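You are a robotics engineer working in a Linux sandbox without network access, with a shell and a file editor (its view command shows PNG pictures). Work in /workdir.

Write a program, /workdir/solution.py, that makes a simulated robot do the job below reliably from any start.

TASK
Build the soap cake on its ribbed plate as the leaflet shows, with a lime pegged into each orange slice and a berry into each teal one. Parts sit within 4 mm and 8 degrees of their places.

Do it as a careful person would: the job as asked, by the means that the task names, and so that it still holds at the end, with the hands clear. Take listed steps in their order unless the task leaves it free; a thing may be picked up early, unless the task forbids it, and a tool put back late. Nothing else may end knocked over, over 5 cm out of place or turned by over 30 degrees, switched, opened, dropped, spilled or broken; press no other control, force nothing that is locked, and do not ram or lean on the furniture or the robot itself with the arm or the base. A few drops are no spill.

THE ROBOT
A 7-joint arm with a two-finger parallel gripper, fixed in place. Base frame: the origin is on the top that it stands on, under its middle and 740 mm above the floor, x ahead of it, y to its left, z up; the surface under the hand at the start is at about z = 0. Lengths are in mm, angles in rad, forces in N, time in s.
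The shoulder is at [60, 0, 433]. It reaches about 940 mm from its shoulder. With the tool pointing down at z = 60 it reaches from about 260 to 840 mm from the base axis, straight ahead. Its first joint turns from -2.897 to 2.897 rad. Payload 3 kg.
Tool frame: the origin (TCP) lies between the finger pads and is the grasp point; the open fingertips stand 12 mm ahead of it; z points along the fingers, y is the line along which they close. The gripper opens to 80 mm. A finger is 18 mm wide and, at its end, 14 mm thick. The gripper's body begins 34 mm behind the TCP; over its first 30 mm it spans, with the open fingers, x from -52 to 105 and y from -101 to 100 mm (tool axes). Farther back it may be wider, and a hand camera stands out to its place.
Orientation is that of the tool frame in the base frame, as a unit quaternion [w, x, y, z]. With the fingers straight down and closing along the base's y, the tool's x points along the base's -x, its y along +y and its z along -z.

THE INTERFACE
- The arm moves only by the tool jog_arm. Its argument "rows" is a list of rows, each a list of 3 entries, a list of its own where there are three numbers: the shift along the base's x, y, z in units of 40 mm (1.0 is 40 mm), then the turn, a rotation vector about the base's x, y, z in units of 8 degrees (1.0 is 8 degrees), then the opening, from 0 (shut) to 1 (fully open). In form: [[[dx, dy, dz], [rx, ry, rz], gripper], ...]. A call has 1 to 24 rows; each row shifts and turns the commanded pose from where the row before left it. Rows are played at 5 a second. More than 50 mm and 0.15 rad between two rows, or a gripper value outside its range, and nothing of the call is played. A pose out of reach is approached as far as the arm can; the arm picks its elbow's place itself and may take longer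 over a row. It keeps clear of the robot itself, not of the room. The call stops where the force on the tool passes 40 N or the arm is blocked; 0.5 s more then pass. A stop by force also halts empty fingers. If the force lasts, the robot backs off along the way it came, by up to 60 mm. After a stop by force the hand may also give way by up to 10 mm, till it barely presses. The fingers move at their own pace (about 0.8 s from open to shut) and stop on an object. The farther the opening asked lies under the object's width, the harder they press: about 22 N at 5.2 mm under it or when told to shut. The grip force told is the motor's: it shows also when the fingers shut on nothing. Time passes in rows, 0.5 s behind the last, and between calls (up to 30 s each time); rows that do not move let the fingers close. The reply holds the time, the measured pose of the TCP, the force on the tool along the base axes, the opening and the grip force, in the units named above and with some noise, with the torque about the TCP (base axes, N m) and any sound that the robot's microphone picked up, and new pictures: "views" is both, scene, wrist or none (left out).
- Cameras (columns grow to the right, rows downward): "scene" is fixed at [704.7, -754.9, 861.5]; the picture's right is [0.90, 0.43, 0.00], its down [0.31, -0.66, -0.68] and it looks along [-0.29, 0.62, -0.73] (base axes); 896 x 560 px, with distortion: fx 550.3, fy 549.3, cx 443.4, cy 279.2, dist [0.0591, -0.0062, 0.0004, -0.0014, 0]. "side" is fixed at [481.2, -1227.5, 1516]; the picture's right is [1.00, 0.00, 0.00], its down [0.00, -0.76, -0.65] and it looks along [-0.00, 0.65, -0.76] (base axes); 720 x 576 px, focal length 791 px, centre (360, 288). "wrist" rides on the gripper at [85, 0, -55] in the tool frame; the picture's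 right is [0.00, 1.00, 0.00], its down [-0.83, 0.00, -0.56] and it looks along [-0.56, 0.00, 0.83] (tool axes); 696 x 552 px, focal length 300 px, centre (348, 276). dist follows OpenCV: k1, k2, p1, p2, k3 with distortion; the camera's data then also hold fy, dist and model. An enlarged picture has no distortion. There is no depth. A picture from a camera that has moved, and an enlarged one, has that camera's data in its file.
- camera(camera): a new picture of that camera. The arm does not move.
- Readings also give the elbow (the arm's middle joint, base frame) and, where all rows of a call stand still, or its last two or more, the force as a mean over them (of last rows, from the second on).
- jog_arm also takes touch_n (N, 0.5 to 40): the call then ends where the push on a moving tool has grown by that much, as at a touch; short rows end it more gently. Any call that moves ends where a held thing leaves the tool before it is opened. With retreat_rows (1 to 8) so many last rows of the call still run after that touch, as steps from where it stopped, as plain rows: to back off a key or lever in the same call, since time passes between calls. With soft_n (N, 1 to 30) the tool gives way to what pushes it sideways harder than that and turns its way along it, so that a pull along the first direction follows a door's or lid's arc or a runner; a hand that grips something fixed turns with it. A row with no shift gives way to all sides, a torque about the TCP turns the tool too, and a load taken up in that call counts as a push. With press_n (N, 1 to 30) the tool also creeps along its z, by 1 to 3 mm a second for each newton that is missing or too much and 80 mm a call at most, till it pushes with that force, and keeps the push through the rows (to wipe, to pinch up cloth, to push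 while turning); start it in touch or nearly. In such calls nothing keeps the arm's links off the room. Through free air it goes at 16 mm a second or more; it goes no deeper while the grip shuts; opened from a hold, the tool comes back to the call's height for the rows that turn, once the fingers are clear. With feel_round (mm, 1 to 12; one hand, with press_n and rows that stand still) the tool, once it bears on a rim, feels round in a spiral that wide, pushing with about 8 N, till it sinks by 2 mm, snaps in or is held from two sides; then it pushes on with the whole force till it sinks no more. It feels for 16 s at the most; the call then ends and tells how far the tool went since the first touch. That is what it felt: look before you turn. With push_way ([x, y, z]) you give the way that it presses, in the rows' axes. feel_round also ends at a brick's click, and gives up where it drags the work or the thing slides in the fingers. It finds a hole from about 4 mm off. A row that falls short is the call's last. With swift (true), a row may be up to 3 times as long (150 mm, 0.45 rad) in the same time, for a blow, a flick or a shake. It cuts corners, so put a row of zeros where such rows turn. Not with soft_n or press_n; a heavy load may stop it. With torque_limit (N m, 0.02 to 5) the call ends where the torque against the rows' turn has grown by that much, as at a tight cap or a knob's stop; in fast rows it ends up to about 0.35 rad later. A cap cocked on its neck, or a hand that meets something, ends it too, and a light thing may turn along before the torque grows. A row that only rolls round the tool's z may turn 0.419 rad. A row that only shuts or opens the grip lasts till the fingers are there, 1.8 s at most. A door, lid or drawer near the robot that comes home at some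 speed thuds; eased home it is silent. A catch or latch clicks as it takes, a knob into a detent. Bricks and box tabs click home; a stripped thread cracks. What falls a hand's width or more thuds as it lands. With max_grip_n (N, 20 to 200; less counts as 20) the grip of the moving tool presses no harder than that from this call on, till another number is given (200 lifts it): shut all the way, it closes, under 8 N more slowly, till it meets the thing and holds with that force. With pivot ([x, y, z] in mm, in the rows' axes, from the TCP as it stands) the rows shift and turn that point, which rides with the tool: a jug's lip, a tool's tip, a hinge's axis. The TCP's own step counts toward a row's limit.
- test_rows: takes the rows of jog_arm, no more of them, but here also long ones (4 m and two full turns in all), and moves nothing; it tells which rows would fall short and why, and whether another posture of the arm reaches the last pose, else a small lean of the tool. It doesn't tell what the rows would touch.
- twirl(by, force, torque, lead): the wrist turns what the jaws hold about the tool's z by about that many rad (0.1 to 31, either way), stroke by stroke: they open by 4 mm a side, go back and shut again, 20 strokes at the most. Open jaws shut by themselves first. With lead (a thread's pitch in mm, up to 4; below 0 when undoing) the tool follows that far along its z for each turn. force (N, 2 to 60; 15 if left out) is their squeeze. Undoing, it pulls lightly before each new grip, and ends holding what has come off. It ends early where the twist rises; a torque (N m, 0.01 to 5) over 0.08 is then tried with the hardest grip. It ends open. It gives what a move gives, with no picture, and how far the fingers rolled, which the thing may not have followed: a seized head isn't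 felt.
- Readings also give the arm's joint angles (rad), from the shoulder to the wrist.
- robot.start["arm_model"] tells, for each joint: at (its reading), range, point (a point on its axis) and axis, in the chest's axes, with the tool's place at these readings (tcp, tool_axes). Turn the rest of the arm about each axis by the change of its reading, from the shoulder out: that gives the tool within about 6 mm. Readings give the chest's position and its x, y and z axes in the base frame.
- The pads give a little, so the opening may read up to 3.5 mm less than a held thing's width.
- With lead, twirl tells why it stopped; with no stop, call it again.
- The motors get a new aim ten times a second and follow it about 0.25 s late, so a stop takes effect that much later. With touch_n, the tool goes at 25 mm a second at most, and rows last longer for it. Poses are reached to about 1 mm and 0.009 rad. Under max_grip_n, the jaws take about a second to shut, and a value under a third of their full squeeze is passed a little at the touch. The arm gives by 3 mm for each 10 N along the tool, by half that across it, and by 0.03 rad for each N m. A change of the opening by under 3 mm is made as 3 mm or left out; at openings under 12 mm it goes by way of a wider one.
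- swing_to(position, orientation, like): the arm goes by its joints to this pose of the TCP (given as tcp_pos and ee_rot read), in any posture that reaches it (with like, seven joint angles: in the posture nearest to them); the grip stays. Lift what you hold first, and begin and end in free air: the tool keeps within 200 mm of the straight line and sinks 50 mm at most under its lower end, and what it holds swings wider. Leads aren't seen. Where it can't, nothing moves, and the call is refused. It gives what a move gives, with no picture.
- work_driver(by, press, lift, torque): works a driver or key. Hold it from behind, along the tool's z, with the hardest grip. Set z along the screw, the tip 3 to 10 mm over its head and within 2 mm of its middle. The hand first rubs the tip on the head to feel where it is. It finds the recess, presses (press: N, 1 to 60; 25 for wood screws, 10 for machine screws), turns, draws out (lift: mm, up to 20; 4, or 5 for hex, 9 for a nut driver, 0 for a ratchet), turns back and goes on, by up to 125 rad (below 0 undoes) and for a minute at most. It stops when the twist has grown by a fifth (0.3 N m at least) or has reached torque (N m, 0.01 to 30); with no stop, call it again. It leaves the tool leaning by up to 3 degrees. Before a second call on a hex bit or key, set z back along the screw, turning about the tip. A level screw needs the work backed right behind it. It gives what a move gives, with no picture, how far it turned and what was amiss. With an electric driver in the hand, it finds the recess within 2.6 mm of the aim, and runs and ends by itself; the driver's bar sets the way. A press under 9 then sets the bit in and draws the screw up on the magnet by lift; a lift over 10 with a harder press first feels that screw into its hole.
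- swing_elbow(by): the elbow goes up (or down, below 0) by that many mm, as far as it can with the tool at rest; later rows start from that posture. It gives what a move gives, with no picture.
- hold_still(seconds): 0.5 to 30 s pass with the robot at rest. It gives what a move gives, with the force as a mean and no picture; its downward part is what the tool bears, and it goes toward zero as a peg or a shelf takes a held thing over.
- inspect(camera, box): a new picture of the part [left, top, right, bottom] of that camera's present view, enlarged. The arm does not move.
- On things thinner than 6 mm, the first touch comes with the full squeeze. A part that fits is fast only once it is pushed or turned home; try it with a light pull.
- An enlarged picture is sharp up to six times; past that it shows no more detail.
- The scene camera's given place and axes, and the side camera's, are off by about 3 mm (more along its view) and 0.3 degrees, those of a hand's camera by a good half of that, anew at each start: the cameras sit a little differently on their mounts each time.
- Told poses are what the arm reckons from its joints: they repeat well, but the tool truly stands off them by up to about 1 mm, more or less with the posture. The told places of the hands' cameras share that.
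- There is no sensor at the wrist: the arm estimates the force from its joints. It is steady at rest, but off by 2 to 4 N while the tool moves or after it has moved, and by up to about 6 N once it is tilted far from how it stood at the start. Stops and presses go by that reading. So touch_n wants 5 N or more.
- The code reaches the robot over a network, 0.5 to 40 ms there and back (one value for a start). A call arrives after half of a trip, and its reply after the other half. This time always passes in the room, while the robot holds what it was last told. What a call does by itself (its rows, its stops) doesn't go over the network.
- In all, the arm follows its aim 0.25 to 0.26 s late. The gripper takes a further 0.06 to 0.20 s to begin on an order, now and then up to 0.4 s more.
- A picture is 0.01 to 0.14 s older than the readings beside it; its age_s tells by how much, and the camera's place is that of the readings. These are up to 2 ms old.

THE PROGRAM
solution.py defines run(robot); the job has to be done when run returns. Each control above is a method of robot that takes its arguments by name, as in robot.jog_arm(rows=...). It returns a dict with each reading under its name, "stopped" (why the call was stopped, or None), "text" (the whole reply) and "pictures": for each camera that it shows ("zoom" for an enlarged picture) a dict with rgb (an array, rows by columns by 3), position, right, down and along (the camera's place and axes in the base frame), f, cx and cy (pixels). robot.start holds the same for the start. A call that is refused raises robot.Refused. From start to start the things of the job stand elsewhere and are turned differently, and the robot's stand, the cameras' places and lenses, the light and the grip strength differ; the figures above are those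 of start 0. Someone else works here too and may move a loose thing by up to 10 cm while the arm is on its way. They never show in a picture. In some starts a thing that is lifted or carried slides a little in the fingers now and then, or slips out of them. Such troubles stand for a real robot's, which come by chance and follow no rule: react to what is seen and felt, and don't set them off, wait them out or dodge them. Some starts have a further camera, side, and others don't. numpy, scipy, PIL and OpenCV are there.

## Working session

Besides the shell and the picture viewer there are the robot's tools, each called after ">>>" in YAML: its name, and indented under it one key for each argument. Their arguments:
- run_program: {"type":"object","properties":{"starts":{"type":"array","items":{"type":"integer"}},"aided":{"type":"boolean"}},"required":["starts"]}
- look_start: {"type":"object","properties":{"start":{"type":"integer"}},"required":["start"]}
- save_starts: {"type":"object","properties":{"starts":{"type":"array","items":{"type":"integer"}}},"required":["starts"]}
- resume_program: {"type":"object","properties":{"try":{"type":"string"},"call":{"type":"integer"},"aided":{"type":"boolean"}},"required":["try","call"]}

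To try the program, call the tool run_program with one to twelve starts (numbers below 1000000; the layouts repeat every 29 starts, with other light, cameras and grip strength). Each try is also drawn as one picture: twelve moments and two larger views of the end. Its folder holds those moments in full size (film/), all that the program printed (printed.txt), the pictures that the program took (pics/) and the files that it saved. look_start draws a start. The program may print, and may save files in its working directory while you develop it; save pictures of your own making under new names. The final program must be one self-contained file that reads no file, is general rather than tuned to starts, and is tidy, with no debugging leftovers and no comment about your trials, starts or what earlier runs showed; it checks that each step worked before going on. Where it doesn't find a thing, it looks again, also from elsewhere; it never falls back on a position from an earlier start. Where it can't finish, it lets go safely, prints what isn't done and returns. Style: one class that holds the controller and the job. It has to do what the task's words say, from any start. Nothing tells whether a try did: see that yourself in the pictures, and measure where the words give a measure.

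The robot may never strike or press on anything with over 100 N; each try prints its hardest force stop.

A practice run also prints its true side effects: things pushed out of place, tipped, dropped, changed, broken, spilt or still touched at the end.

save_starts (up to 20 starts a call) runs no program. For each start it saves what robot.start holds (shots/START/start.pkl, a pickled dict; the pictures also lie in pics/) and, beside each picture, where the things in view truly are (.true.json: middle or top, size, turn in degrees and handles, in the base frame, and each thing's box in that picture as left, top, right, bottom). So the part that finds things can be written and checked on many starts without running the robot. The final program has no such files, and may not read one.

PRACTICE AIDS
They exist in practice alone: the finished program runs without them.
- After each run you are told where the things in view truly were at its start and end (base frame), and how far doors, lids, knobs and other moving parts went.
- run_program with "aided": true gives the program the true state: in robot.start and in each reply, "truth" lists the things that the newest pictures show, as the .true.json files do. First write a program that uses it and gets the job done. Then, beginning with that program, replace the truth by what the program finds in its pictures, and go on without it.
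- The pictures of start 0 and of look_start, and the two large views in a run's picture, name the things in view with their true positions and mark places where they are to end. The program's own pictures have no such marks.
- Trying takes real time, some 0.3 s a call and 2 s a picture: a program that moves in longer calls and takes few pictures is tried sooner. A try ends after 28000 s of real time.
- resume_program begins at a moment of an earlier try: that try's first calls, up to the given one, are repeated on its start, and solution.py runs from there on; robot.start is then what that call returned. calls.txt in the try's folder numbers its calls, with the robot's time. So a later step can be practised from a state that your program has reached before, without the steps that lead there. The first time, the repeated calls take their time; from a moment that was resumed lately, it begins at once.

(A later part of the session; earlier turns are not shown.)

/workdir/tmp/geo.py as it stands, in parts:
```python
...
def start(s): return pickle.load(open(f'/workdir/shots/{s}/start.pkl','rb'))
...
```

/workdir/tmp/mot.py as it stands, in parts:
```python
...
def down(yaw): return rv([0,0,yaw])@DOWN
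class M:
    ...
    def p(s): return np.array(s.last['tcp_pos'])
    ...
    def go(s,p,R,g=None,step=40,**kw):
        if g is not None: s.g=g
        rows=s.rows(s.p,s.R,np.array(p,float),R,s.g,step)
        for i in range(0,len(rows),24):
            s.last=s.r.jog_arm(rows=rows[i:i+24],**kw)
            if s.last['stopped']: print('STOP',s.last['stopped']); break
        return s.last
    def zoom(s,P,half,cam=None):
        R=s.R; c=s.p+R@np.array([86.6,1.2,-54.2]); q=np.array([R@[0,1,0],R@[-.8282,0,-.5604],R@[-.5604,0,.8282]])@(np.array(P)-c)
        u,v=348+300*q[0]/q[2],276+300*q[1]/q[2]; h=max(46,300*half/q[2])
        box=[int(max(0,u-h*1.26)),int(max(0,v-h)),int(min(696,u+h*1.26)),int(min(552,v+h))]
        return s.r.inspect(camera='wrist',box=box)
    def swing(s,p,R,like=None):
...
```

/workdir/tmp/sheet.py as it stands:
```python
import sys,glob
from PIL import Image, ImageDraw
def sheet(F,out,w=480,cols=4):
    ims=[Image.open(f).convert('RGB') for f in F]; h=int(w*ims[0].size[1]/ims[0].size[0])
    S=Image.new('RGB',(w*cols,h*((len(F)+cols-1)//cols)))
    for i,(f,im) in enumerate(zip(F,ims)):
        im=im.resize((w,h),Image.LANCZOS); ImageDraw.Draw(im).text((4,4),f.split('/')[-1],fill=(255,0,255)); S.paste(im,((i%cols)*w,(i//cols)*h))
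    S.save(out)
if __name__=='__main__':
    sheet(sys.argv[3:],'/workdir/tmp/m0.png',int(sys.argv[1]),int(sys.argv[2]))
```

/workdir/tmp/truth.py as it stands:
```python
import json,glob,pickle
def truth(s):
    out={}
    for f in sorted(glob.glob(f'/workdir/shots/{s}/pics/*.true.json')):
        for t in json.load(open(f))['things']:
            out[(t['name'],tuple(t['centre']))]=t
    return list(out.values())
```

View /workdir/tmp/m0.png

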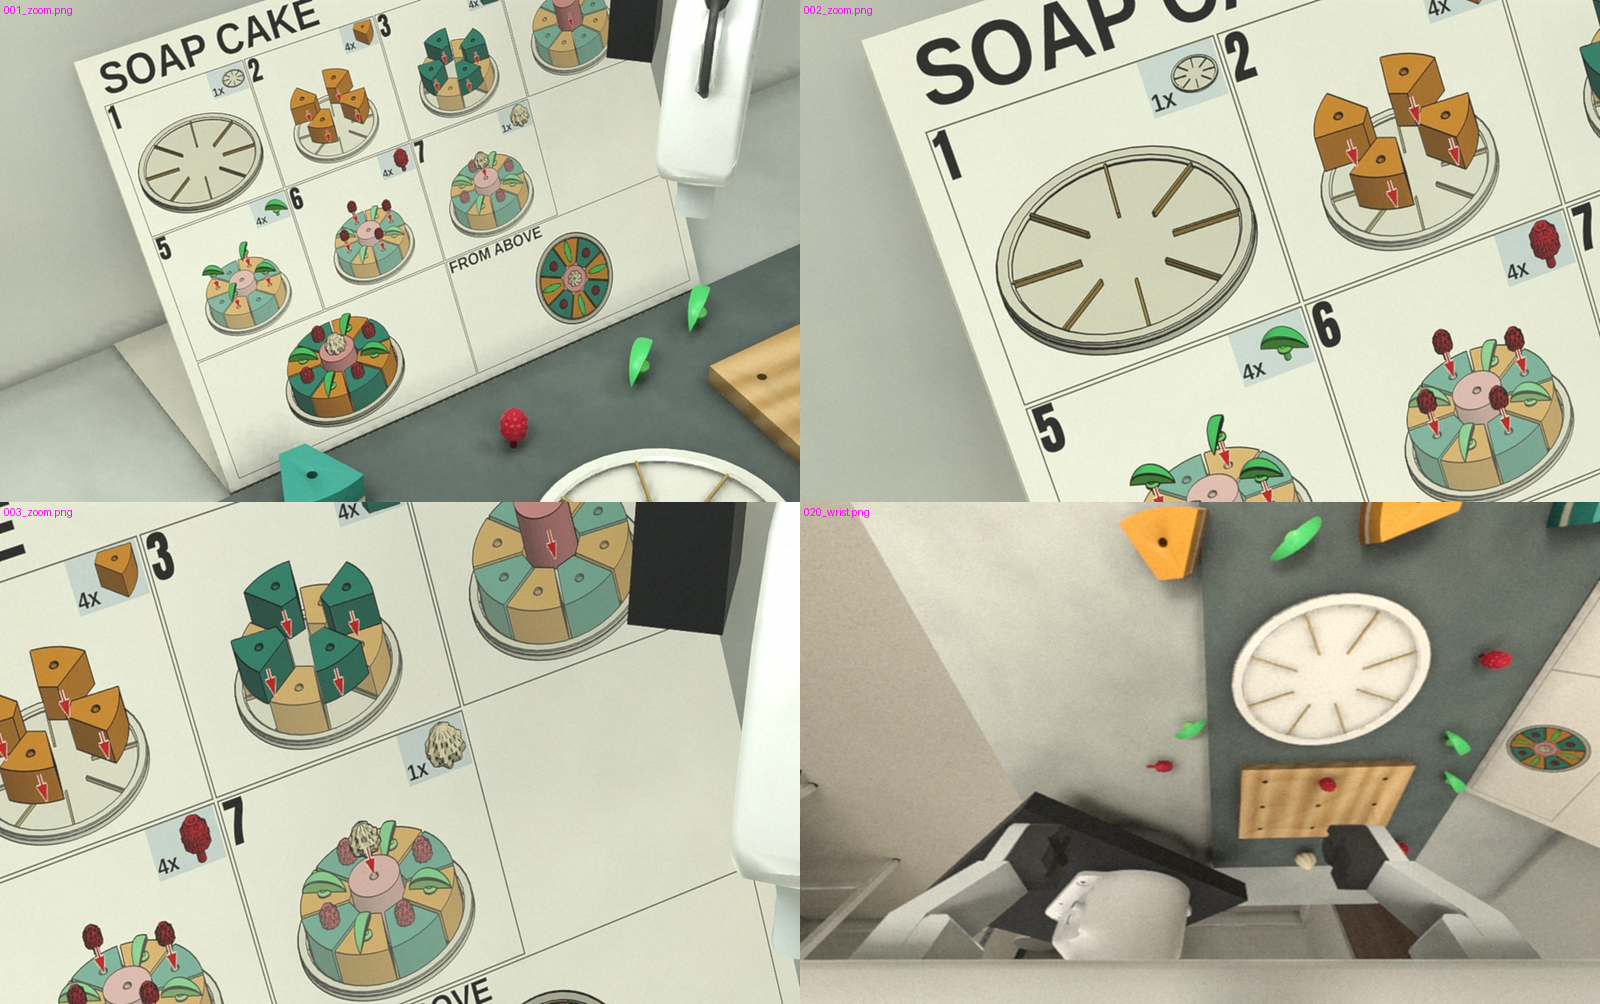

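```bash
cd /workdir && cat >> tmp/mot.py <<'E'
    def say(s,tag):
        l=s.last; print(tag,'t',l['t'],'p',np.round(s.p,1),'F',l['force'],'M',l['moment'],'w',l['width'],'gf',l['gripper_force'],'STOP '+str(l['stopped']) if l['stopped'] else '')
    def grip(s,w,n=1,**kw):
        s.g=w/80; s.last=s.r.jog_arm(rows=[[[0,0,0],[0,0,0],s.g]]*n,**kw); return s.last
    def rest(s,t=.5): s.last=s.r.hold_still(seconds=t)
    def hop(s,p,R,z=150):
        if s.p[2]<z-5: s.go([s.p[0],s.p[1],z],s.R)
        return s.swing([p[0],p[1],max(z,p[2])],R)
    def truth(s,P,cam='scene',rad=60):
        r=s.r.camera(camera=cam)
        for t in r.get('truth',[]):
            if np.linalg.norm(np.array(t['centre'][:2])-P[:2])<rad: print('   truth',t['name'],t['centre'],t['yaw'],t['tilt'],t['foot_top_z'])
E
cat > solution.py <<'E'
import sys,os,time,json
sys.path.insert(0,'/workdir/tmp')
def run(robot):
    from mot import M,np,down,lg,rv,Ro
    m=M(robot); m.log=[]; rad=np.radians
    C=np.array([465,87.3,0]); R=down(0)
    m.swing([415,87,80],R); m.rest()
    for w in (80,50,20,0):
        m.grip(w,2); m.say('w'); robot.camera(camera='wrist')
        robot.inspect(camera='wrist',box=[180,250,516,516])
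    m.go([465,87,50],R); m.go([465,87,25],R,step=3,touch_n=5); m.say('floor'); print(m.last['text']); m.rest(); m.say('floor')
    m.go([465,87,120],R,1.0)
    def slice_to(P,yaw,a,r):
        R=down(rad(yaw-90)); m.hop(P,R); m.go([P[0],P[1],37],R,1.0); m.rest(); m.say('pre'); robot.camera(camera='wrist')
        m.grip(0,1,max_grip_n=25); m.rest(); m.say('held'); m.zoom(m.p+[0,0,-8],45)
        m.go(m.p+[0,0,110],m.R); m.rest(); m.say('lifted');m.zoom(m.p+[0,0,-8],45)
        T=C+r*np.array([np.cos(rad(a)),np.sin(rad(a)),0]); R=down(rad(a-90))
        m.hop(T,R); m.go(T+[0,0,65],R); m.rest(); m.say('above'); print(T); robot.camera(camera='wrist')
        m.go(T+[0,0,45],R,step=3,touch_n=6); m.say('touch'); m.rest(); m.say('touch')
        m.grip(62); m.go(m.p+[0,0,90],m.R); m.truth(T)
        return T
    T1=slice_to([603,182],135,134.5,56)
    T2=slice_to([667,246],135,89.5,56)
    m.hop(C,down(0)); m.swing([415,87,160],down(0)); m.rest(); m.zoom(C+[0,0,40],105)
    # berry
    R=down(0); m.grip(40); m.hop([587,-7,0],R); m.go([587,-7,36],R); m.rest(); m.say('pre'); m.zoom([587,-7,26],28)
    m.grip(0,1,max_grip_n=20); m.rest(); m.say('berry held'); m.zoom([587,-7,26],28)
    m.go(m.p+[0,0,110],m.R); m.rest(); m.zoom(m.p+[0,0,-10],28)
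    H=np.array([710,85,0])+2.6*np.array([np.cos(rad(133)),np.sin(rad(133)),0])
    m.hop(H,R)
    for dx,dy in [(0,0),(1,0),(2,0),(3,0),(-1,0),(-2,0),(-3,0),(0,1.5),(0,-1.5),(0,3),(0,-3)]:
        m.go(H+[dx,dy,84],R); m.rest(); m.say(f'off {dx} {dy}')
        if dx==dy==0: m.zoom(m.p+[0,0,-20],35)
        m.go(H+[dx,dy,60],R,step=3,touch_n=6); m.rest(); m.say('   down')
        m.go(m.p*[1,1,0]+[0,0,84],R)
    m.truth(H)
    m.go(H+[0,0,84],R); m.go(H+[0,0,60],R,step=3,touch_n=15); m.rest(); m.say('home'); m.grip(35); m.go(m.p+[0,0,90],R); m.truth(H)
E
```

```text
(no output)
```

>>> run_program:
  starts: [3]
  aided: true

```text
start 3: the program crashed; ended at 14 s after 19 calls; force stops 1, the hardest at 40 N; side effects: none; picture: runs/008_start3/film.png
truly, at the start (base frame, mm): lemongrass soap slice middle [464.0, 287.0, 24.0], turned 52.0 degrees; pegged soap lime middle [531.0, 220.0, 25.0], turned 87.0 degrees; mint soap slice middle [594.0, 410.0, 25.0], turned -39.0 degrees; soap berry middle [237.0, 117.0, 9.0], turned -137.0 degrees; lemongrass soap slice middle [877.0, 203.0, 29.0], turned 20.0 degrees; pegged soap lime middle [318.0, 139.0, 16.0], turned 81.0 degrees; mint soap slice middle [695.0, 433.0, 29.0], turned 164.0 degrees; soap berry middle [366.0, -48.0, 30.0], turned -135.0 degrees; lemongrass soap slice middle [789.0, 369.0, 27.0], turned 13.0 degrees; pegged soap lime middle [474.0, -168.0, 25.0], turned 173.0 degrees; mint soap slice middle [710.0, 85.0, 29.0], turned 133.0 degrees; soap berry middle [346.0, -267.0, 26.0], turned -51.0 degrees; lemongrass soap slice middle [603.0, 182.0, 29.0], turned 135.0 degrees; pegged soap lime middle [509.0, -98.0, 25.0], turned -7.0 degrees; mint soap slice middle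 [667.0, 246.0, 29.0], turned 135.0 degrees; soap berry middle [587.0, -7.0, 26.0], turned 108.0 degrees
truly, at the end (base frame, mm): lemongrass soap slice middle [464.0, 287.0, 24.0], turned 52.0 degrees; pegged soap lime middle [531.0, 220.0, 25.0], turned 87.0 degrees; mint soap slice middle [594.0, 410.0, 25.0], turned -39.0 degrees; soap berry middle [237.0, 117.0, 9.0], turned -137.0 degrees; lemongrass soap slice middle [877.0, 203.0, 29.0], turned 20.0 degrees; pegged soap lime middle [318.0, 139.0, 16.0], turned 81.0 degrees; mint soap slice middle [695.0, 433.0, 29.0], turned 164.0 degrees; soap berry middle [366.0, -48.0, 30.0], turned -135.0 degrees; lemongrass soap slice middle [789.0, 369.0, 27.0], turned 13.0 degrees; pegged soap lime middle [474.0, -168.0, 25.0], turned 173.0 degrees; mint soap slice middle [710.0, 85.0, 29.0], turned 133.0 degrees; soap berry middle [346.0, -267.0, 26.0], turned -51.0 degrees; lemongrass soap slice middle [603.0, 182.0, 29.0], turned 135.0 degrees; pegged soap lime middle [509.0, -98.0, 25.0], turned -7.0 degrees; mint soap slice middle [667.0, 246.0, 29.0], turned 135.0 degrees; soap berry middle [587.0, -7.0, 26.0], turned 108.0 degrees
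swing [415  87  80] [ 0.   0.2 -0.1] [-0.01  0.   -0.   -0.   -0.04 -0.    0.03] 2.1
w t 4.0 p [415.   87.1  79.9] F [-0.2, 0.0, 2.5] M [0.1, -0.01, 0.05] w 80.0 gf 0.0 
w t 5.4 p [414.9  87.1  79.8] F [-0.3, 0.0, 2.5] M [0.1, -0.02, 0.06] w 49.9 gf 0.2 
w t 6.8 p [414.9  87.1  79.8] F [-0.3, 0.1, 2.6] M [0.1, -0.02, 0.06] w 20.0 gf 0.1 
w t 8.2 p [414.9  87.1  79.7] F [-0.3, 0.0, 2.6] M [0.1, -0.02, 0.06] w 0.0 gf 16.6 
STOP stopped in row 6: the force on the tool passed its limit at 40 N (the readings are from after the stop); the commanded pose is now the measured one
floor t 10.8 p [465.8  87.   38. ] F [-0.1, -1.2, 1.8] M [0.16, -0.07, 0.06] w 0.0 gf 0.1 STOP stopped in row 6: the force on the tool passed its limit at 40 N (the readings are from after the stop); the commanded pose is now the measured one
t: 10.8
tcp_pos: [465.8, 87.0, 38.0]
ee_rot: [0.0, -0.001, 1.0, 0.001]
force: [-0.1, -1.2, 1.8]
moment: [0.16, -0.07, 0.06]
width: 0.0
gripper_force: 0.1
joint angles: [0.201, 0.661, -0.002, 2.519, -0.049, -0.038, 0.248]
elbow: [314.0, 52.2, 632.0]
joints allow a turn about the tool's z of: [2.793, -4.887]
chest position: [-0.2, -0.1, 432.9]
chest axes: [[1.0, 0.0, 0.0], [0.0, 1.0, 0.0], [0.0, 0.0, 1.0]]
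stops so far: 1, the hardest at 40 N
stopped in row 6: the force on the tool passed its limit at 40 N (the readings are from after the stop); the commanded pose is now the measured one
floor t 11.8 p [465.8  87.   38.2] F [-0.2, -1.2, 1.8] M [0.16, -0.07, 0.06] w 0.0 gf 0.2 
Traceback (most recent call last):
  File "solution.py", line 22, in run
    T1=slice_to([603,182],135,134.5,56)
  File "solution.py", line 14, in slice_to
    R=down(rad(yaw-90)); m.hop(P,R); m.go([P[0],P[1],37],R,1.0); m.rest(); m.say('pre'); robot.camera(camera='wrist')
                         ~~~~~^^^^^
  File "/workdir/tmp/mot.py", line 62, in hop
    return s.swing([p[0],p[1],max(z,p[2])],R)
                                    ~^^^
IndexError: list index out of range
```

```bash
cd /workdir && sed -i 's/return s.swing(\[p\[0\],p\[1\],max(z,p\[2\])\],R)/return s.swing([p[0],p[1],z],R)/' tmp/mot.py && sed -i 's/m.go(\[465,87,50\],R); m.go(\[465,87,25\],R,step=3,touch_n=5)/m.go([465,87,44],R); m.go([465,87,30],R,step=1,touch_n=5)/; s/m.go(T+\[0,0,65\],R); m.rest()/m.go(T+[0,0,61],R); m.rest()/; s/m.go(T+\[0,0,45\],R,step=3,touch_n=6)/m.go(T+[0,0,45],R,step=1.5,touch_n=6)/; s/step=3,touch_n/step=1.5,touch_n/' solution.py
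```

```text
(no output)
```

>>> run_program:
  starts: [3]
  aided: true

```text
start 3: the program ran to its end; ended at 144 s after 137 calls; force stops 0; side effects: none; picture: runs/009_start3/film.png
truly, at the start (base frame, mm): lemongrass soap slice middle [464.0, 287.0, 24.0], turned 52.0 degrees; pegged soap lime middle [531.0, 220.0, 25.0], turned 87.0 degrees; mint soap slice middle [594.0, 410.0, 25.0], turned -39.0 degrees; soap berry middle [237.0, 117.0, 9.0], turned -137.0 degrees; lemongrass soap slice middle [877.0, 203.0, 29.0], turned 20.0 degrees; pegged soap lime middle [318.0, 139.0, 16.0], turned 81.0 degrees; mint soap slice middle [695.0, 433.0, 29.0], turned 164.0 degrees; soap berry middle [366.0, -48.0, 30.0], turned -135.0 degrees; lemongrass soap slice middle [789.0, 369.0, 27.0], turned 13.0 degrees; pegged soap lime middle [474.0, -168.0, 25.0], turned 173.0 degrees; mint soap slice middle [710.0, 85.0, 29.0], turned 133.0 degrees; soap berry middle [346.0, -267.0, 26.0], turned -51.0 degrees; lemongrass soap slice middle [603.0, 182.0, 29.0], turned 135.0 degrees; pegged soap lime middle [509.0, -98.0, 25.0], turned -7.0 degrees; mint soap slice middle [667.0, 246.0, 29.0], turned 135.0 degrees; soap berry middle [587.0, -7.0, 26.0], turned 108.0 degrees
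truly, at the end (base frame, mm): lemongrass soap slice middle [464.0, 288.0, 24.0], turned 52.0 degrees; pegged soap lime middle [531.0, 220.0, 25.0], turned 87.0 degrees; mint soap slice middle [594.0, 410.0, 25.0], turned -39.0 degrees; soap berry middle [237.0, 117.0, 9.0], turned -137.0 degrees; lemongrass soap slice middle [877.0, 203.0, 29.0], turned 20.0 degrees; pegged soap lime middle [318.0, 139.0, 16.0], turned 81.0 degrees; mint soap slice middle [695.0, 433.0, 29.0], turned 164.0 degrees; soap berry middle [366.0, -48.0, 30.0], turned -135.0 degrees; lemongrass soap slice middle [789.0, 369.0, 27.0], turned 13.0 degrees; pegged soap lime middle [474.0, -168.0, 25.0], turned 173.0 degrees; mint soap slice middle [712.0, 83.0, 29.0], turned 133.0 degrees; soap berry middle [346.0, -267.0, 26.0], turned -51.0 degrees; lemongrass soap slice middle [426.0, 127.0, 45.0], turned 135.0 degrees; pegged soap lime middle [509.0, -98.0, 25.0], turned -7.0 degrees; mint soap slice middle [466.0, 142.0, 45.0], turned 90.0 degrees; soap berry middle [710.0, 85.0, 54.0], turned 107.0 degrees
 t 100.5 p [707.5  86.7  76.1] F [-1.3, -1.2, 2.9] M [0.13, -0.12, 0.0] w 18.0 gf 21.3 
off -2 0 t 103.0 p [706.1  87.5  84.7] F [0.9, -0.2, 1.1] M [0.0, 0.08, -0.04] w 18.0 gf 20.6 
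STOP stopped in row 8: the force on the tool changed by as much as was asked; the commanded pose now lies on the row's line, as far along as the tool got
   down t 106.1 p [706.7  87.7  76.1] F [-0.7, -0.6, 3.0] M [0.0, -0.1, 0.1] w 18.0 gf 21.4 
off -3 0 t 108.6 p [705.7  86.2  83.9] F [-0.4, 0.9, 1.2] M [-0.14, -0.1, 0.01] w 18.0 gf 20.8 
STOP stopped in row 9: the force on the tool changed by as much as was asked; the commanded pose now lies on the row's line, as far along as the tool got
   down t 111.9 p [705.6  86.5  76.1] F [0.6, -1.4, 1.2] M [0.1, -0.05, 0.18] w 18.0 gf 20.9 
off 0 1.5 t 114.3 p [707.7  88.3  84.2] F [-1.0, -1.0, 2.1] M [0.1, -0.19, 0.11] w 18.0 gf 20.6 
STOP stopped in row 10: the force on the tool changed by as much as was asked; the commanded pose now lies on the row's line, as far along as the tool got
   down t 117.8 p [708.2  88.4  76.1] F [1.6, -0.8, 3.0] M [0.07, 0.07, 0.13] w 18.0 gf 21.3 
off 0 -1.5 t 120.3 p [708.3  85.8  83.6] F [-0.3, 0.7, 2.3] M [-0.16, -0.19, 0.14] w 18.0 gf 21.2 
STOP stopped in row 9: the force on the tool changed by as much as was asked; the commanded pose now lies on the row's line, as far along as the tool got
   down t 123.6 p [708.3  85.9  76. ] F [-0.9, -0.3, 0.9] M [0.08, -0.11, 0.08] w 18.0 gf 21.0 
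off 0 3 t 126.1 p [707.8  89.7  83.5] F [1.6, -1.3, 2.1] M [0.25, 0.16, 0.05] w 18.0 gf 20.6 
STOP stopped in row 8: the force on the tool changed by as much as was asked; the commanded pose now lies on the row's line, as far along as the tool got
   down t 129.2 p [708.6  89.7  76. ] F [-0.7, 0.0, 2.9] M [0.14, -0.02, 0.1] w 18.0 gf 21.2 
off 0 -3 t 131.7 p [707.9  84.   84.4] F [-0.1, 0.4, 0.8] M [-0.01, -0.01, 0.14] w 18.0 gf 20.3 
STOP stopped in row 8: the force on the tool changed by as much as was asked; the commanded pose now lies on the row's line, as far along as the tool got
   down t 134.8 p [707.8  83.6  76.1] F [1.6, -1.1, 3.2] M [0.12, 0.23, 0.17] w 18.0 gf 21.0 
   truth mint soap slice [711.0, 83.0, 29.0] 133.0 0 [9.0, 49.0]
   truth soap berry [708.0, 82.0, 73.0] 107.0 1 [57.0, 90.0]
home t 141.1 p [710.1  86.9  64.3] F [-0.3, -0.9, 8.9] M [0.05, 0.02, 0.17] w 18.0 gf 21.3 
   truth mint soap slice [712.0, 83.0, 29.0] 133.0 0 [9.0, 49.0]
   truth soap berry [710.0, 85.0, 54.0] 107.0 0 [37.0, 70.0]
```

```bash
cd /workdir && grep -v '^STOP' runs/009_start3/printed.txt | cut -c1-150 | sed -n 1,75p; ls runs/009_start3/pics | grep png | tr '\n' ' '
```

```text
swing [415  87  80] [ 0.   0.2 -0.1] [-0.01  0.   -0.   -0.   -0.04 -0.    0.03] 2.1
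w t 4.0 p [415.   87.1  79.9] F [-0.2, 0.0, 2.5] M [0.1, -0.01, 0.05] w 80.0 gf 0.0 
w t 5.4 p [414.9  87.1  79.8] F [-0.3, 0.0, 2.5] M [0.1, -0.02, 0.06] w 49.9 gf 0.2 
w t 6.8 p [414.9  87.1  79.8] F [-0.3, 0.1, 2.6] M [0.1, -0.02, 0.06] w 20.0 gf 0.1 
w t 8.2 p [414.9  87.1  79.7] F [-0.3, 0.0, 2.6] M [0.1, -0.02, 0.06] w 0.0 gf 16.6 
floor t 11.6 p [465.5  86.8  37.7] F [-0.7, -1.2, 3.0] M [0.25, -0.14, 0.08] w 0.0 gf 16.6 STOP stopped in row 10: the force on the tool changed by as
t: 11.6
tcp_pos: [465.5, 86.8, 37.7]
ee_rot: [0.001, 0.002, 1.0, -0.002]
force: [-0.7, -1.2, 3.0]
moment: [0.25, -0.14, 0.08]
width: 0.0
gripper_force: 16.6
joint angles: [0.213, 0.661, -0.009, 2.52, -0.045, -0.04, 0.255]
elbow: [314.1, 54.1, 631.9]
joints allow a turn about the tool's z of: [2.793, -4.887]
chest position: [-0.2, -0.1, 432.9]
chest axes: [[1.0, 0.0, 0.0], [0.0, 1.0, 0.0], [0.0, 0.0, 1.0]]
stopped in row 10: the force on the tool changed by as much as was asked; the commanded pose now lies on the row's line, as far along as the tool got
floor t 12.6 p [465.5  86.8  37.8] F [-0.7, -1.3, 2.9] M [0.24, -0.16, 0.07] w 0.0 gf 16.8 
swing [603 182 150] [0.1 0.3 0.1] [-0.01 -0.    0.01 -0.   -0.01  0.    0.  ] 16.1
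pre t 18.4 p [602.8 181.4  37. ] F [-1.0, -1.1, 1.0] M [0.07, -0.14, 0.06] w 79.8 gf 0.1 
held t 21.1 p [602.8 181.5  37. ] F [-1.0, -1.3, 1.2] M [0.06, -0.11, 0.06] w 53.1 gf 20.8 
lifted t 23.3 p [602.6 182.1 146.8] F [-0.6, -0.3, 0.5] M [0.05, -0.07, 0.05] w 53.1 gf 21.2 
swing [426. 127. 150.] [ 0.4 -0.3  0. ] [-0.03 -0.    0.03  0.   -0.02 -0.    0.02] 25.0
above t 27.2 p [425.5 127.8  60.7] F [0.4, -0.2, 2.0] M [0.05, 0.1, 0.07] w 53.1 gf 21.1 
[425.7490812  127.24202515   0.        ]
touch t 29.3 p [425.1 127.1  53. ] F [0.9, -1.5, 2.2] M [0.23, 0.18, 0.11] w 53.1 gf 21.0 STOP stopped in row 8: the force on the tool changed by as m
touch t 30.4 p [425.1 127.1  53. ] F [0.9, -1.4, 2.1] M [0.21, 0.2, 0.11] w 53.1 gf 21.1 
   truth lemongrass soap slice [426.0, 127.0, 45.0] 135.0 0 [25.0, 65.0]
swing [667 246 150] [-0.1  0.3 -0.5] [-0.03  0.    0.03  0.   -0.03  0.    0.01] 35.5
pre t 37.6 p [666.6 245.6  37.2] F [0.0, 0.4, 1.2] M [0.09, -0.01, 0.06] w 80.0 gf 0.1 
held t 40.3 p [666.6 245.6  37.1] F [0.0, 0.3, 1.1] M [0.1, -0.01, 0.07] w 53.1 gf 21.2 
lifted t 42.6 p [666.8 245.6 147.4] F [-0.2, -0.4, 0.5] M [0.11, -0.12, 0.02] w 53.1 gf 20.7 
swing [465. 143. 150.] [ 0.   0.1 -0.2] [-0.    0.    0.01 -0.    0.01  0.   -0.01] 44.7
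above t 47.0 p [465.5 143.   61.1] F [0.3, -1.8, 2.4] M [0.13, 0.04, 0.07] w 53.1 gf 20.9 
[465.48868599 143.29786769   0.        ]
touch t 48.8 p [465.3 144.2  55.4] F [-0.3, -1.1, 0.8] M [0.13, 0.02, 0.08] w 53.1 gf 21.1 STOP stopped in row 7: the force on the tool changed by as 
touch t 49.9 p [465.2 143.5  55.9] F [-1.9, 0.2, 0.7] M [0.09, 0.03, 0.1] w 53.1 gf 20.9 
   truth lemongrass soap slice [426.0, 127.0, 45.0] 135.0 0 [25.0, 65.0]
   truth mint soap slice [466.0, 142.0, 45.0] 90.0 0 [25.0, 65.0]
swing [465.  87. 150.] [-0.3 -0.1 -0.2] [ 0.03  0.   -0.02  0.    0.04 -0.   -0.03] 52.9
swing [415  87 160] [-0.5  0.   0.1] [ 0.03 -0.   -0.02  0.    0.02 -0.   -0.02] 53.9
swing [587  -7 150] [-0.1  0.2 -0.3] [ 0.01  0.   -0.   -0.    0.01  0.   -0.01] 57.8
pre t 60.0 p [586.4  -7.4  36.3] F [-0.6, -1.2, 1.2] M [0.16, -0.11, 0.15] w 40.0 gf 0.1 
berry held t 62.1 p [586.4  -7.4  36.2] F [-0.5, -1.2, 1.1] M [0.16, -0.12, 0.15] w 18.0 gf 20.9 
swing [708.  87. 150.] [-0.3  0.1  0.2] [-0.01 -0.    0.01  0.   -0.01  0.    0.01] 65.9
off 0 0 t 67.8 p [708.2  87.1  84.1] F [-1.0, 0.2, 0.6] M [-0.05, -0.2, 0.0] w 18.0 gf 20.7 
   down t 72.9 p [709.3  86.9  64.4] F [-0.3, -0.1, 1.9] M [0.08, -0.13, 0.08] w 18.0 gf 20.9 
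off 1 0 t 75.3 p [709.5  87.   84.8] F [0.0, -1.1, 0.5] M [0.13, -0.01, 0.1] w 18.0 gf 22.1 
   down t 80.2 p [709.9  87.2  64.1] F [-1.0, -0.7, 2.2] M [0.05, -0.11, 0.13] w 18.0 gf 21.3 
off 2 0 t 82.7 p [710.9  87.2  83.3] F [0.1, -1.1, 1.3] M [0.0, 0.07, 0.09] w 18.0 gf 20.9 
   down t 87.5 p [711.1  86.6  64.2] F [-0.3, -1.4, 1.7] M [0.16, -0.08, 0.01] w 18.0 gf 21.1 
off 3 0 t 89.9 p [711.4  86.7  84.6] F [0.1, -0.8, 0.5] M [0.08, 0.02, -0.05] w 18.0 gf 21.0 
   down t 94.8 p [711.7  87.6  64.2] F [0.5, -0.4, 2.2] M [0.03, 0.11, 0.07] w 18.0 gf 21.2 
off -1 0 t 97.3 p [707.7  86.4  85.3] F [0.5, -0.2, 1.3] M [0.01, 0.09, 0.02] w 18.0 gf 21.1 
   down t 100.5 p [707.5  86.7  76.1] F [-1.3, -1.2, 2.9] M [0.13, -0.12, 0.0] w 18.0 gf 21.3 
off -2 0 t 103.0 p [706.1  87.5  84.7] F [0.9, -0.2, 1.1] M [0.0, 0.08, -0.04] w 18.0 gf 20.6 
   down t 106.1 p [706.7  87.7  76.1] F [-0.7, -0.6, 3.0] M [0.0, -0.1, 0.1] w 18.0 gf 21.4 
off -3 0 t 108.6 p [705.7  86.2  83.9] F [-0.4, 0.9, 1.2] M [-0.14, -0.1, 0.01] w 18.0 gf 20.8 
   down t 111.9 p [705.6  86.5  76.1] F [0.6, -1.4, 1.2] M [0.1, -0.05, 0.18] w 18.0 gf 20.9 
off 0 1.5 t 114.3 p [707.7  88.3  84.2] F [-1.0, -1.0, 2.1] M [0.1, -0.19, 0.11] w 18.0 gf 20.6 
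   down t 117.8 p [708.2  88.4  76.1] F [1.6, -0.8, 3.0] M [0.07, 0.07, 0.13] w 18.0 gf 21.3 
off 0 -1.5 t 120.3 p [708.3  85.8  83.6] F [-0.3, 0.7, 2.3] M [-0.16, -0.19, 0.14] w 18.0 gf 21.2 
   down t 123.6 p [708.3  85.9  76. ] F [-0.9, -0.3, 0.9] M [0.08, -0.11, 0.08] w 18.0 gf 21.0 
off 0 3 t 126.1 p [707.8  89.7  83.5] F [1.6, -1.3, 2.1] M [0.25, 0.16, 0.05] w 18.0 gf 20.6 
   down t 129.2 p [708.6  89.7  76. ] F [-0.7, 0.0, 2.9] M [0.14, -0.02, 0.1] w 18.0 gf 21.2 
off 0 -3 t 131.7 p [707.9  84.   84.4] F [-0.1, 0.4, 0.8] M [-0.01, -0.01, 0.14] w 18.0 gf 20.3 
   down t 134.8 p [707.8  83.6  76.1] F [1.6, -1.1, 3.2] M [0.12, 0.23, 0.17] w 18.0 gf 21.0 
   truth mint soap slice [711.0, 83.0, 29.0] 133.0 0 [9.0, 49.0]
   truth soap berry [708.0, 82.0, 73.0] 107.0 1 [57.0, 90.0]
home t 141.1 p [710.1  86.9  64.3] F [-0.3, -0.9, 8.9] M [0.05, 0.02, 0.17] w 18.0 gf 21.3 
   truth mint soap slice [712.0, 83.0, 29.0] 133.0 0 [9.0, 49.0]
   truth soap berry [710.0, 85.0, 54.0] 107.0 0 [37.0, 70.0]
000_scene.png 000_side.png 000_wrist.png 004_wrist.png 005_zoom.png 008_wrist.png 009_zoom.png 011_wrist.png 012_zoom.png 014_wrist.png 015_zoom.png 026_wrist.png 029_zoom.png 033_zoom.png 037_wrist.png 043_scene.png 049_wrist.png 052_zoom.png 055_zoom.png 060_wrist.png 066_scene.png 070_zoom.png 076_zoom.png 079_zoom.png 083_zoom.png 087_zoom.png 151_scene.png 158_scene.png 
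```

```bash
cd /workdir; P=runs/009_start3/pics; python3 tmp/sheet.py 600 3 $P/004_wrist.png $P/005_zoom.png $P/009_zoom.png $P/015_zoom.png $P/026_wrist.png $P/029_zoom.png $P/060_wrist.png $P/070_zoom.png $P/087_zoom.png
```

```text
(no output)
```

View /workdir/tmp/m0.png

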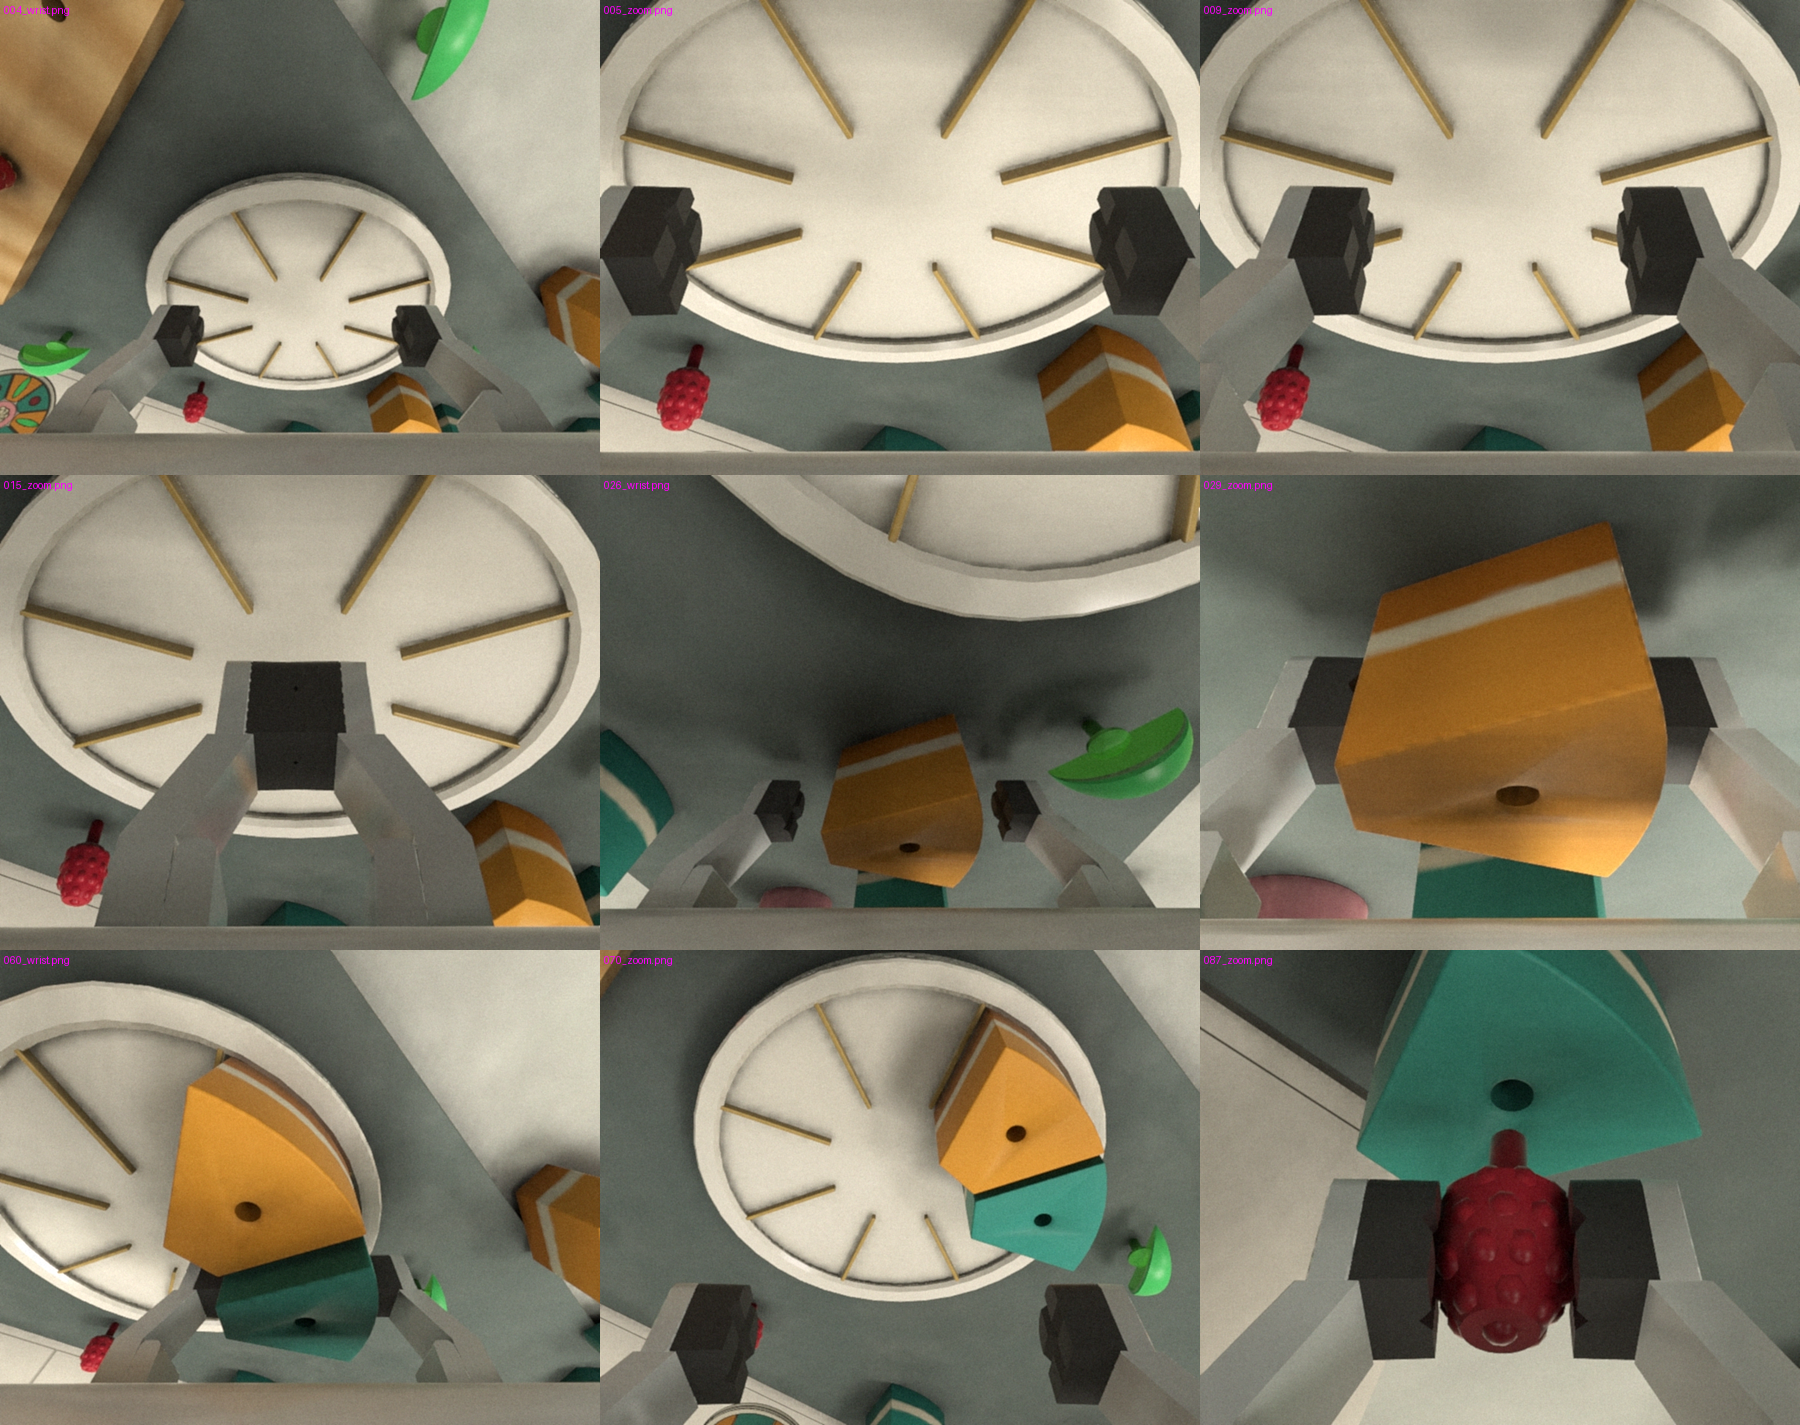

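```bash
cd /workdir && python3 -c "
import sys; sys.path.insert(0,'tmp')
from truth import *; from geo import *
for s in range(29):
    st=start(s); T=truth(s)
    print(s,len(T),np.round(st['tcp_pos']),np.round(st['ee_rot'],2),[(t['name'][-5:],*[int(a) for a in t['centre']],int(t['yaw']),t['tilt']) for t in T if t['tilt']>30 or (t['tilt']>3 and 'slice' not in t['name'])])
"
```

```text
0 16 [555.  30. 301.] [0. 0. 1. 0.] []
1 16 [ 443. -196.  327.] [-0.  0.  1.  0.] [('berry', 201, 78, 9, -30, 90)]
2 16 [ 425. -100.  278.] [0. 0. 1. 0.] [(' lime', 445, -151, 16, -52, 93)]
3 16 [473. 108. 359.] [ 0. -0.  1.  0.] [('berry', 237, 117, 9, -137, 90)]
4 16 [361. 359. 280.] [0. 0. 1. 0.] [(' lime', 223, -70, 16, -137, 93)]
5 16 [485.   5. 258.] [0. 0. 1. 0.] []
6 16 [237. 334. 338.] [-0.  0.  1. -0.] [(' lime', 207, -4, 13, 139, 126)]
7 16 [483.  48. 290.] [ 0. -0.  1.  0.] [('berry', 371, -371, 18, -179, 90)]
8 16 [452. -62. 299.] [0. 0. 1. 0.] []
9 16 [274. 313. 344.] [0. 0. 1. 0.] []
10 16 [343. 343. 300.] [0. 0. 1. 0.] []
11 16 [477. -88. 265.] [0. 0. 1. 0.] [(' lime', 451, -63, 16, -60, 93)]
12 16 [515. 220. 252.] [0. 0. 1. 0.] [('berry', 174, -157, 18, -47, 90), (' lime', 438, -49, 16, -154, 93)]
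13 16 [ 522. -181.  256.] [0. 0. 1. 0.] [(' lime', 439, -37, 16, 115, 93)]
14 16 [ 471. -154.  276.] [-0.  0.  1.  0.] []
15 16 [548. -80. 268.] [0. 0. 1. 0.] [('berry', 464, -22, 18, -62, 90)]
16 16 [485.   0. 282.] [0. 0. 1. 0.] []
17 16 [248. 408. 317.] [0. 0. 1. 0.] [(' lime', 345, 77, 16, 1, 93)]
18 16 [ 418. -142.  268.] [0. 0. 1. 0.] [(' lime', 455, -159, 16, 93, 93)]
19 16 [246. 373. 353.] [0. 0. 1. 0.] [(' lime', 472, -77, 16, 140, 93)]
20 16 [ 437. -196.  314.] [0. 0. 1. 0.] []
21 16 [269. 453. 315.] [ 0.  0.  1. -0.] [(' lime', 246, 62, 8, 155, 85), (' lime', 473, -131, 16, -68, 93), ('berry', 404, -3, 26, -96, 180)]
22 16 [320. 297. 298.] [0. 0. 1. 0.] [(' lime', 356, 26, 16, -39, 93), (' lime', 214, 6, 14, -44, 123)]
23 16 [ 467. -144.  270.] [ 0. -0.  1.  0.] [('berry', 228, 101, 9, 43, 90), (' lime', 440, 28, 16, 134, 93)]
24 16 [ 89. 383. 333.] [0. 0. 1. 0.] []
25 16 [ 380. -301.  316.] [0. 0. 1. 0.] []
26 16 [ 462. -146.  263.] [0. 0. 1. 0.] []
27 16 [484. 147. 349.] [0. 0. 1. 0.] [('berry', 200, 45, 9, 50, 90), (' lime', 182, -29, 14, -43, 123)]
28 16 [265. 378. 300.] [0. 0. 1. 0.] [('berry', 507, 87, 18, -46, 90)]
```

```bash
cd /workdir && python3 -c "
import sys; sys.path.insert(0,'tmp')
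from truth import *; from geo import *
im=np.full((1500,1800,3),255,np.uint8)
for s in range(29):
    st=start(s); T=truth(s); P=np.array([t['centre'] for t in T]); b=np.degrees(np.arctan2(P[:,1],P[:,0]-60)); r=np.hypot(P[:,0]-60,P[:,1]); p=st['tcp_pos']
    print(s,'tcp bearing',int(np.degrees(np.arctan2(p[1],p[0]-60))),'bear',int(b.min()),int(b.max()),'r',int(r.min()),int(r.max()),'mid',P[:,:2].mean(0).round(),'maxdist',np.linalg.norm(P[:,:2]-P[:,:2].mean(0),axis=1).max().round(),list(st['pictures']),np.round(st['pictures']['scene']['position']))
"; python3 tmp/sheet.py 450 4 shots/{0,1,2,6,7,9,12,17,21,24,25,27}/pics/000_scene.png
```

```text
0 tcp bearing 3 bear -45 59 r 198 787 mid [467. -55.] maxdist 427.0 ['scene', 'wrist', 'side'] [ 705. -755.  862.]
1 tcp bearing -27 bear -39 38 r 115 845 mid [509.  74.] maxdist 418.0 ['scene', 'wrist', 'side'] [ 670. 1121.  978.]
2 tcp bearing -15 bear -49 37 r 127 850 mid [518.  57.] maxdist 430.0 ['scene', 'wrist', 'side'] [ 654. 1167.  987.]
3 tcp bearing 14 bear -43 37 r 212 841 mid [548. 131.] maxdist 447.0 ['scene', 'wrist', 'side'] [444. 833. 835.]
4 tcp bearing 50 bear -40 46 r 175 830 mid [541. 110.] maxdist 397.0 ['scene', 'wrist', 'side'] [673. 742. 874.]
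5 tcp bearing 0 bear -32 49 r 174 836 mid [552. 131.] maxdist 384.0 ['scene', 'wrist', 'side'] [440. 894. 945.]
6 tcp bearing 62 bear -46 39 r 147 850 mid [512.  56.] maxdist 404.0 ['scene', 'wrist', 'side'] [687. 773. 858.]
7 tcp bearing 6 bear -86 27 r 182 729 mid [ 300. -328.] maxdist 458.0 ['scene', 'wrist', 'side'] [  -30. -1079.   664.]
8 tcp bearing -9 bear -43 34 r 127 844 mid [510.  68.] maxdist 419.0 ['scene', 'wrist', 'side'] [854. 838. 747.]
9 tcp bearing 55 bear -42 51 r 223 788 mid [512.  90.] maxdist 418.0 ['scene', 'wrist', 'side'] [611. 898. 885.]
10 tcp bearing 50 bear -45 36 r 138 827 mid [540.  85.] maxdist 405.0 ['scene', 'wrist', 'side'] [890. 787. 689.]
11 tcp bearing -11 bear -45 42 r 169 798 mid [495.  75.] maxdist 390.0 ['scene', 'wrist', 'side'] [611. 823. 746.]
12 tcp bearing 25 bear -54 41 r 124 827 mid [460.  60.] maxdist 458.0 ['scene', 'wrist', 'side'] [  54. -395.  810.]
13 tcp bearing -21 bear -45 45 r 120 815 mid [491.  79.] maxdist 390.0 ['scene', 'wrist', 'side'] [737. 904. 664.]
14 tcp bearing -20 bear -41 42 r 182 737 mid [518.  92.] maxdist 386.0 ['scene', 'wrist', 'side'] [ 767. 1098. 1005.]
15 tcp bearing -9 bear -44 43 r 185 759 mid [507. 106.] maxdist 389.0 ['scene', 'wrist', 'side'] [665. 754. 925.]
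16 tcp bearing 0 bear -42 39 r 139 797 mid [511. 114.] maxdist 403.0 ['scene', 'wrist', 'side'] [604. 962. 682.]
17 tcp bearing 65 bear -44 87 r 166 619 mid [320. 240.] maxdist 404.0 ['scene', 'wrist', 'side'] [ 463. -429.  766.]
18 tcp bearing -21 bear -51 38 r 157 826 mid [539.  86.] maxdist 436.0 ['scene', 'wrist', 'side'] [615. 948. 724.]
19 tcp bearing 63 bear -51 50 r 224 837 mid [506.  90.] maxdist 405.0 ['scene', 'wrist', 'side'] [657. 835. 749.]
20 tcp bearing -27 bear -52 41 r 164 853 mid [511.  89.] maxdist 427.0 ['scene', 'wrist', 'side'] [ 889. 1125.  996.]
21 tcp bearing 65 bear -32 48 r 113 848 mid [493.  93.] maxdist 422.0 ['scene', 'wrist', 'side'] [777. 816. 798.]
22 tcp bearing 48 bear -42 37 r 154 854 mid [533.  87.] maxdist 404.0 ['scene', 'wrist', 'side'] [570. 745. 862.]
23 tcp bearing -19 bear -23 36 r 175 850 mid [520. 112.] maxdist 408.0 ['scene', 'wrist', 'side'] [705. 817. 844.]
24 tcp bearing 85 bear -39 79 r 106 680 mid [320. 254.] maxdist 403.0 ['scene', 'wrist', 'side'] [-158. 1184.  968.]
25 tcp bearing -43 bear -152 -50 r 198 831 mid [  52. -480.] maxdist 457.0 ['scene', 'wrist', 'side'] [ 830. -738.  686.]
26 tcp bearing -19 bear -42 45 r 113 790 mid [490.  93.] maxdist 430.0 ['scene', 'wrist', 'side'] [676. 820. 869.]
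27 tcp bearing 19 bear -40 38 r 125 829 mid [544. 115.] maxdist 403.0 ['scene', 'wrist', 'side'] [767. 831. 836.]
28 tcp bearing 61 bear -23 45 r 160 849 mid [531. 162.] maxdist 404.0 ['scene', 'wrist', 'side'] [651. 911. 740.]
```

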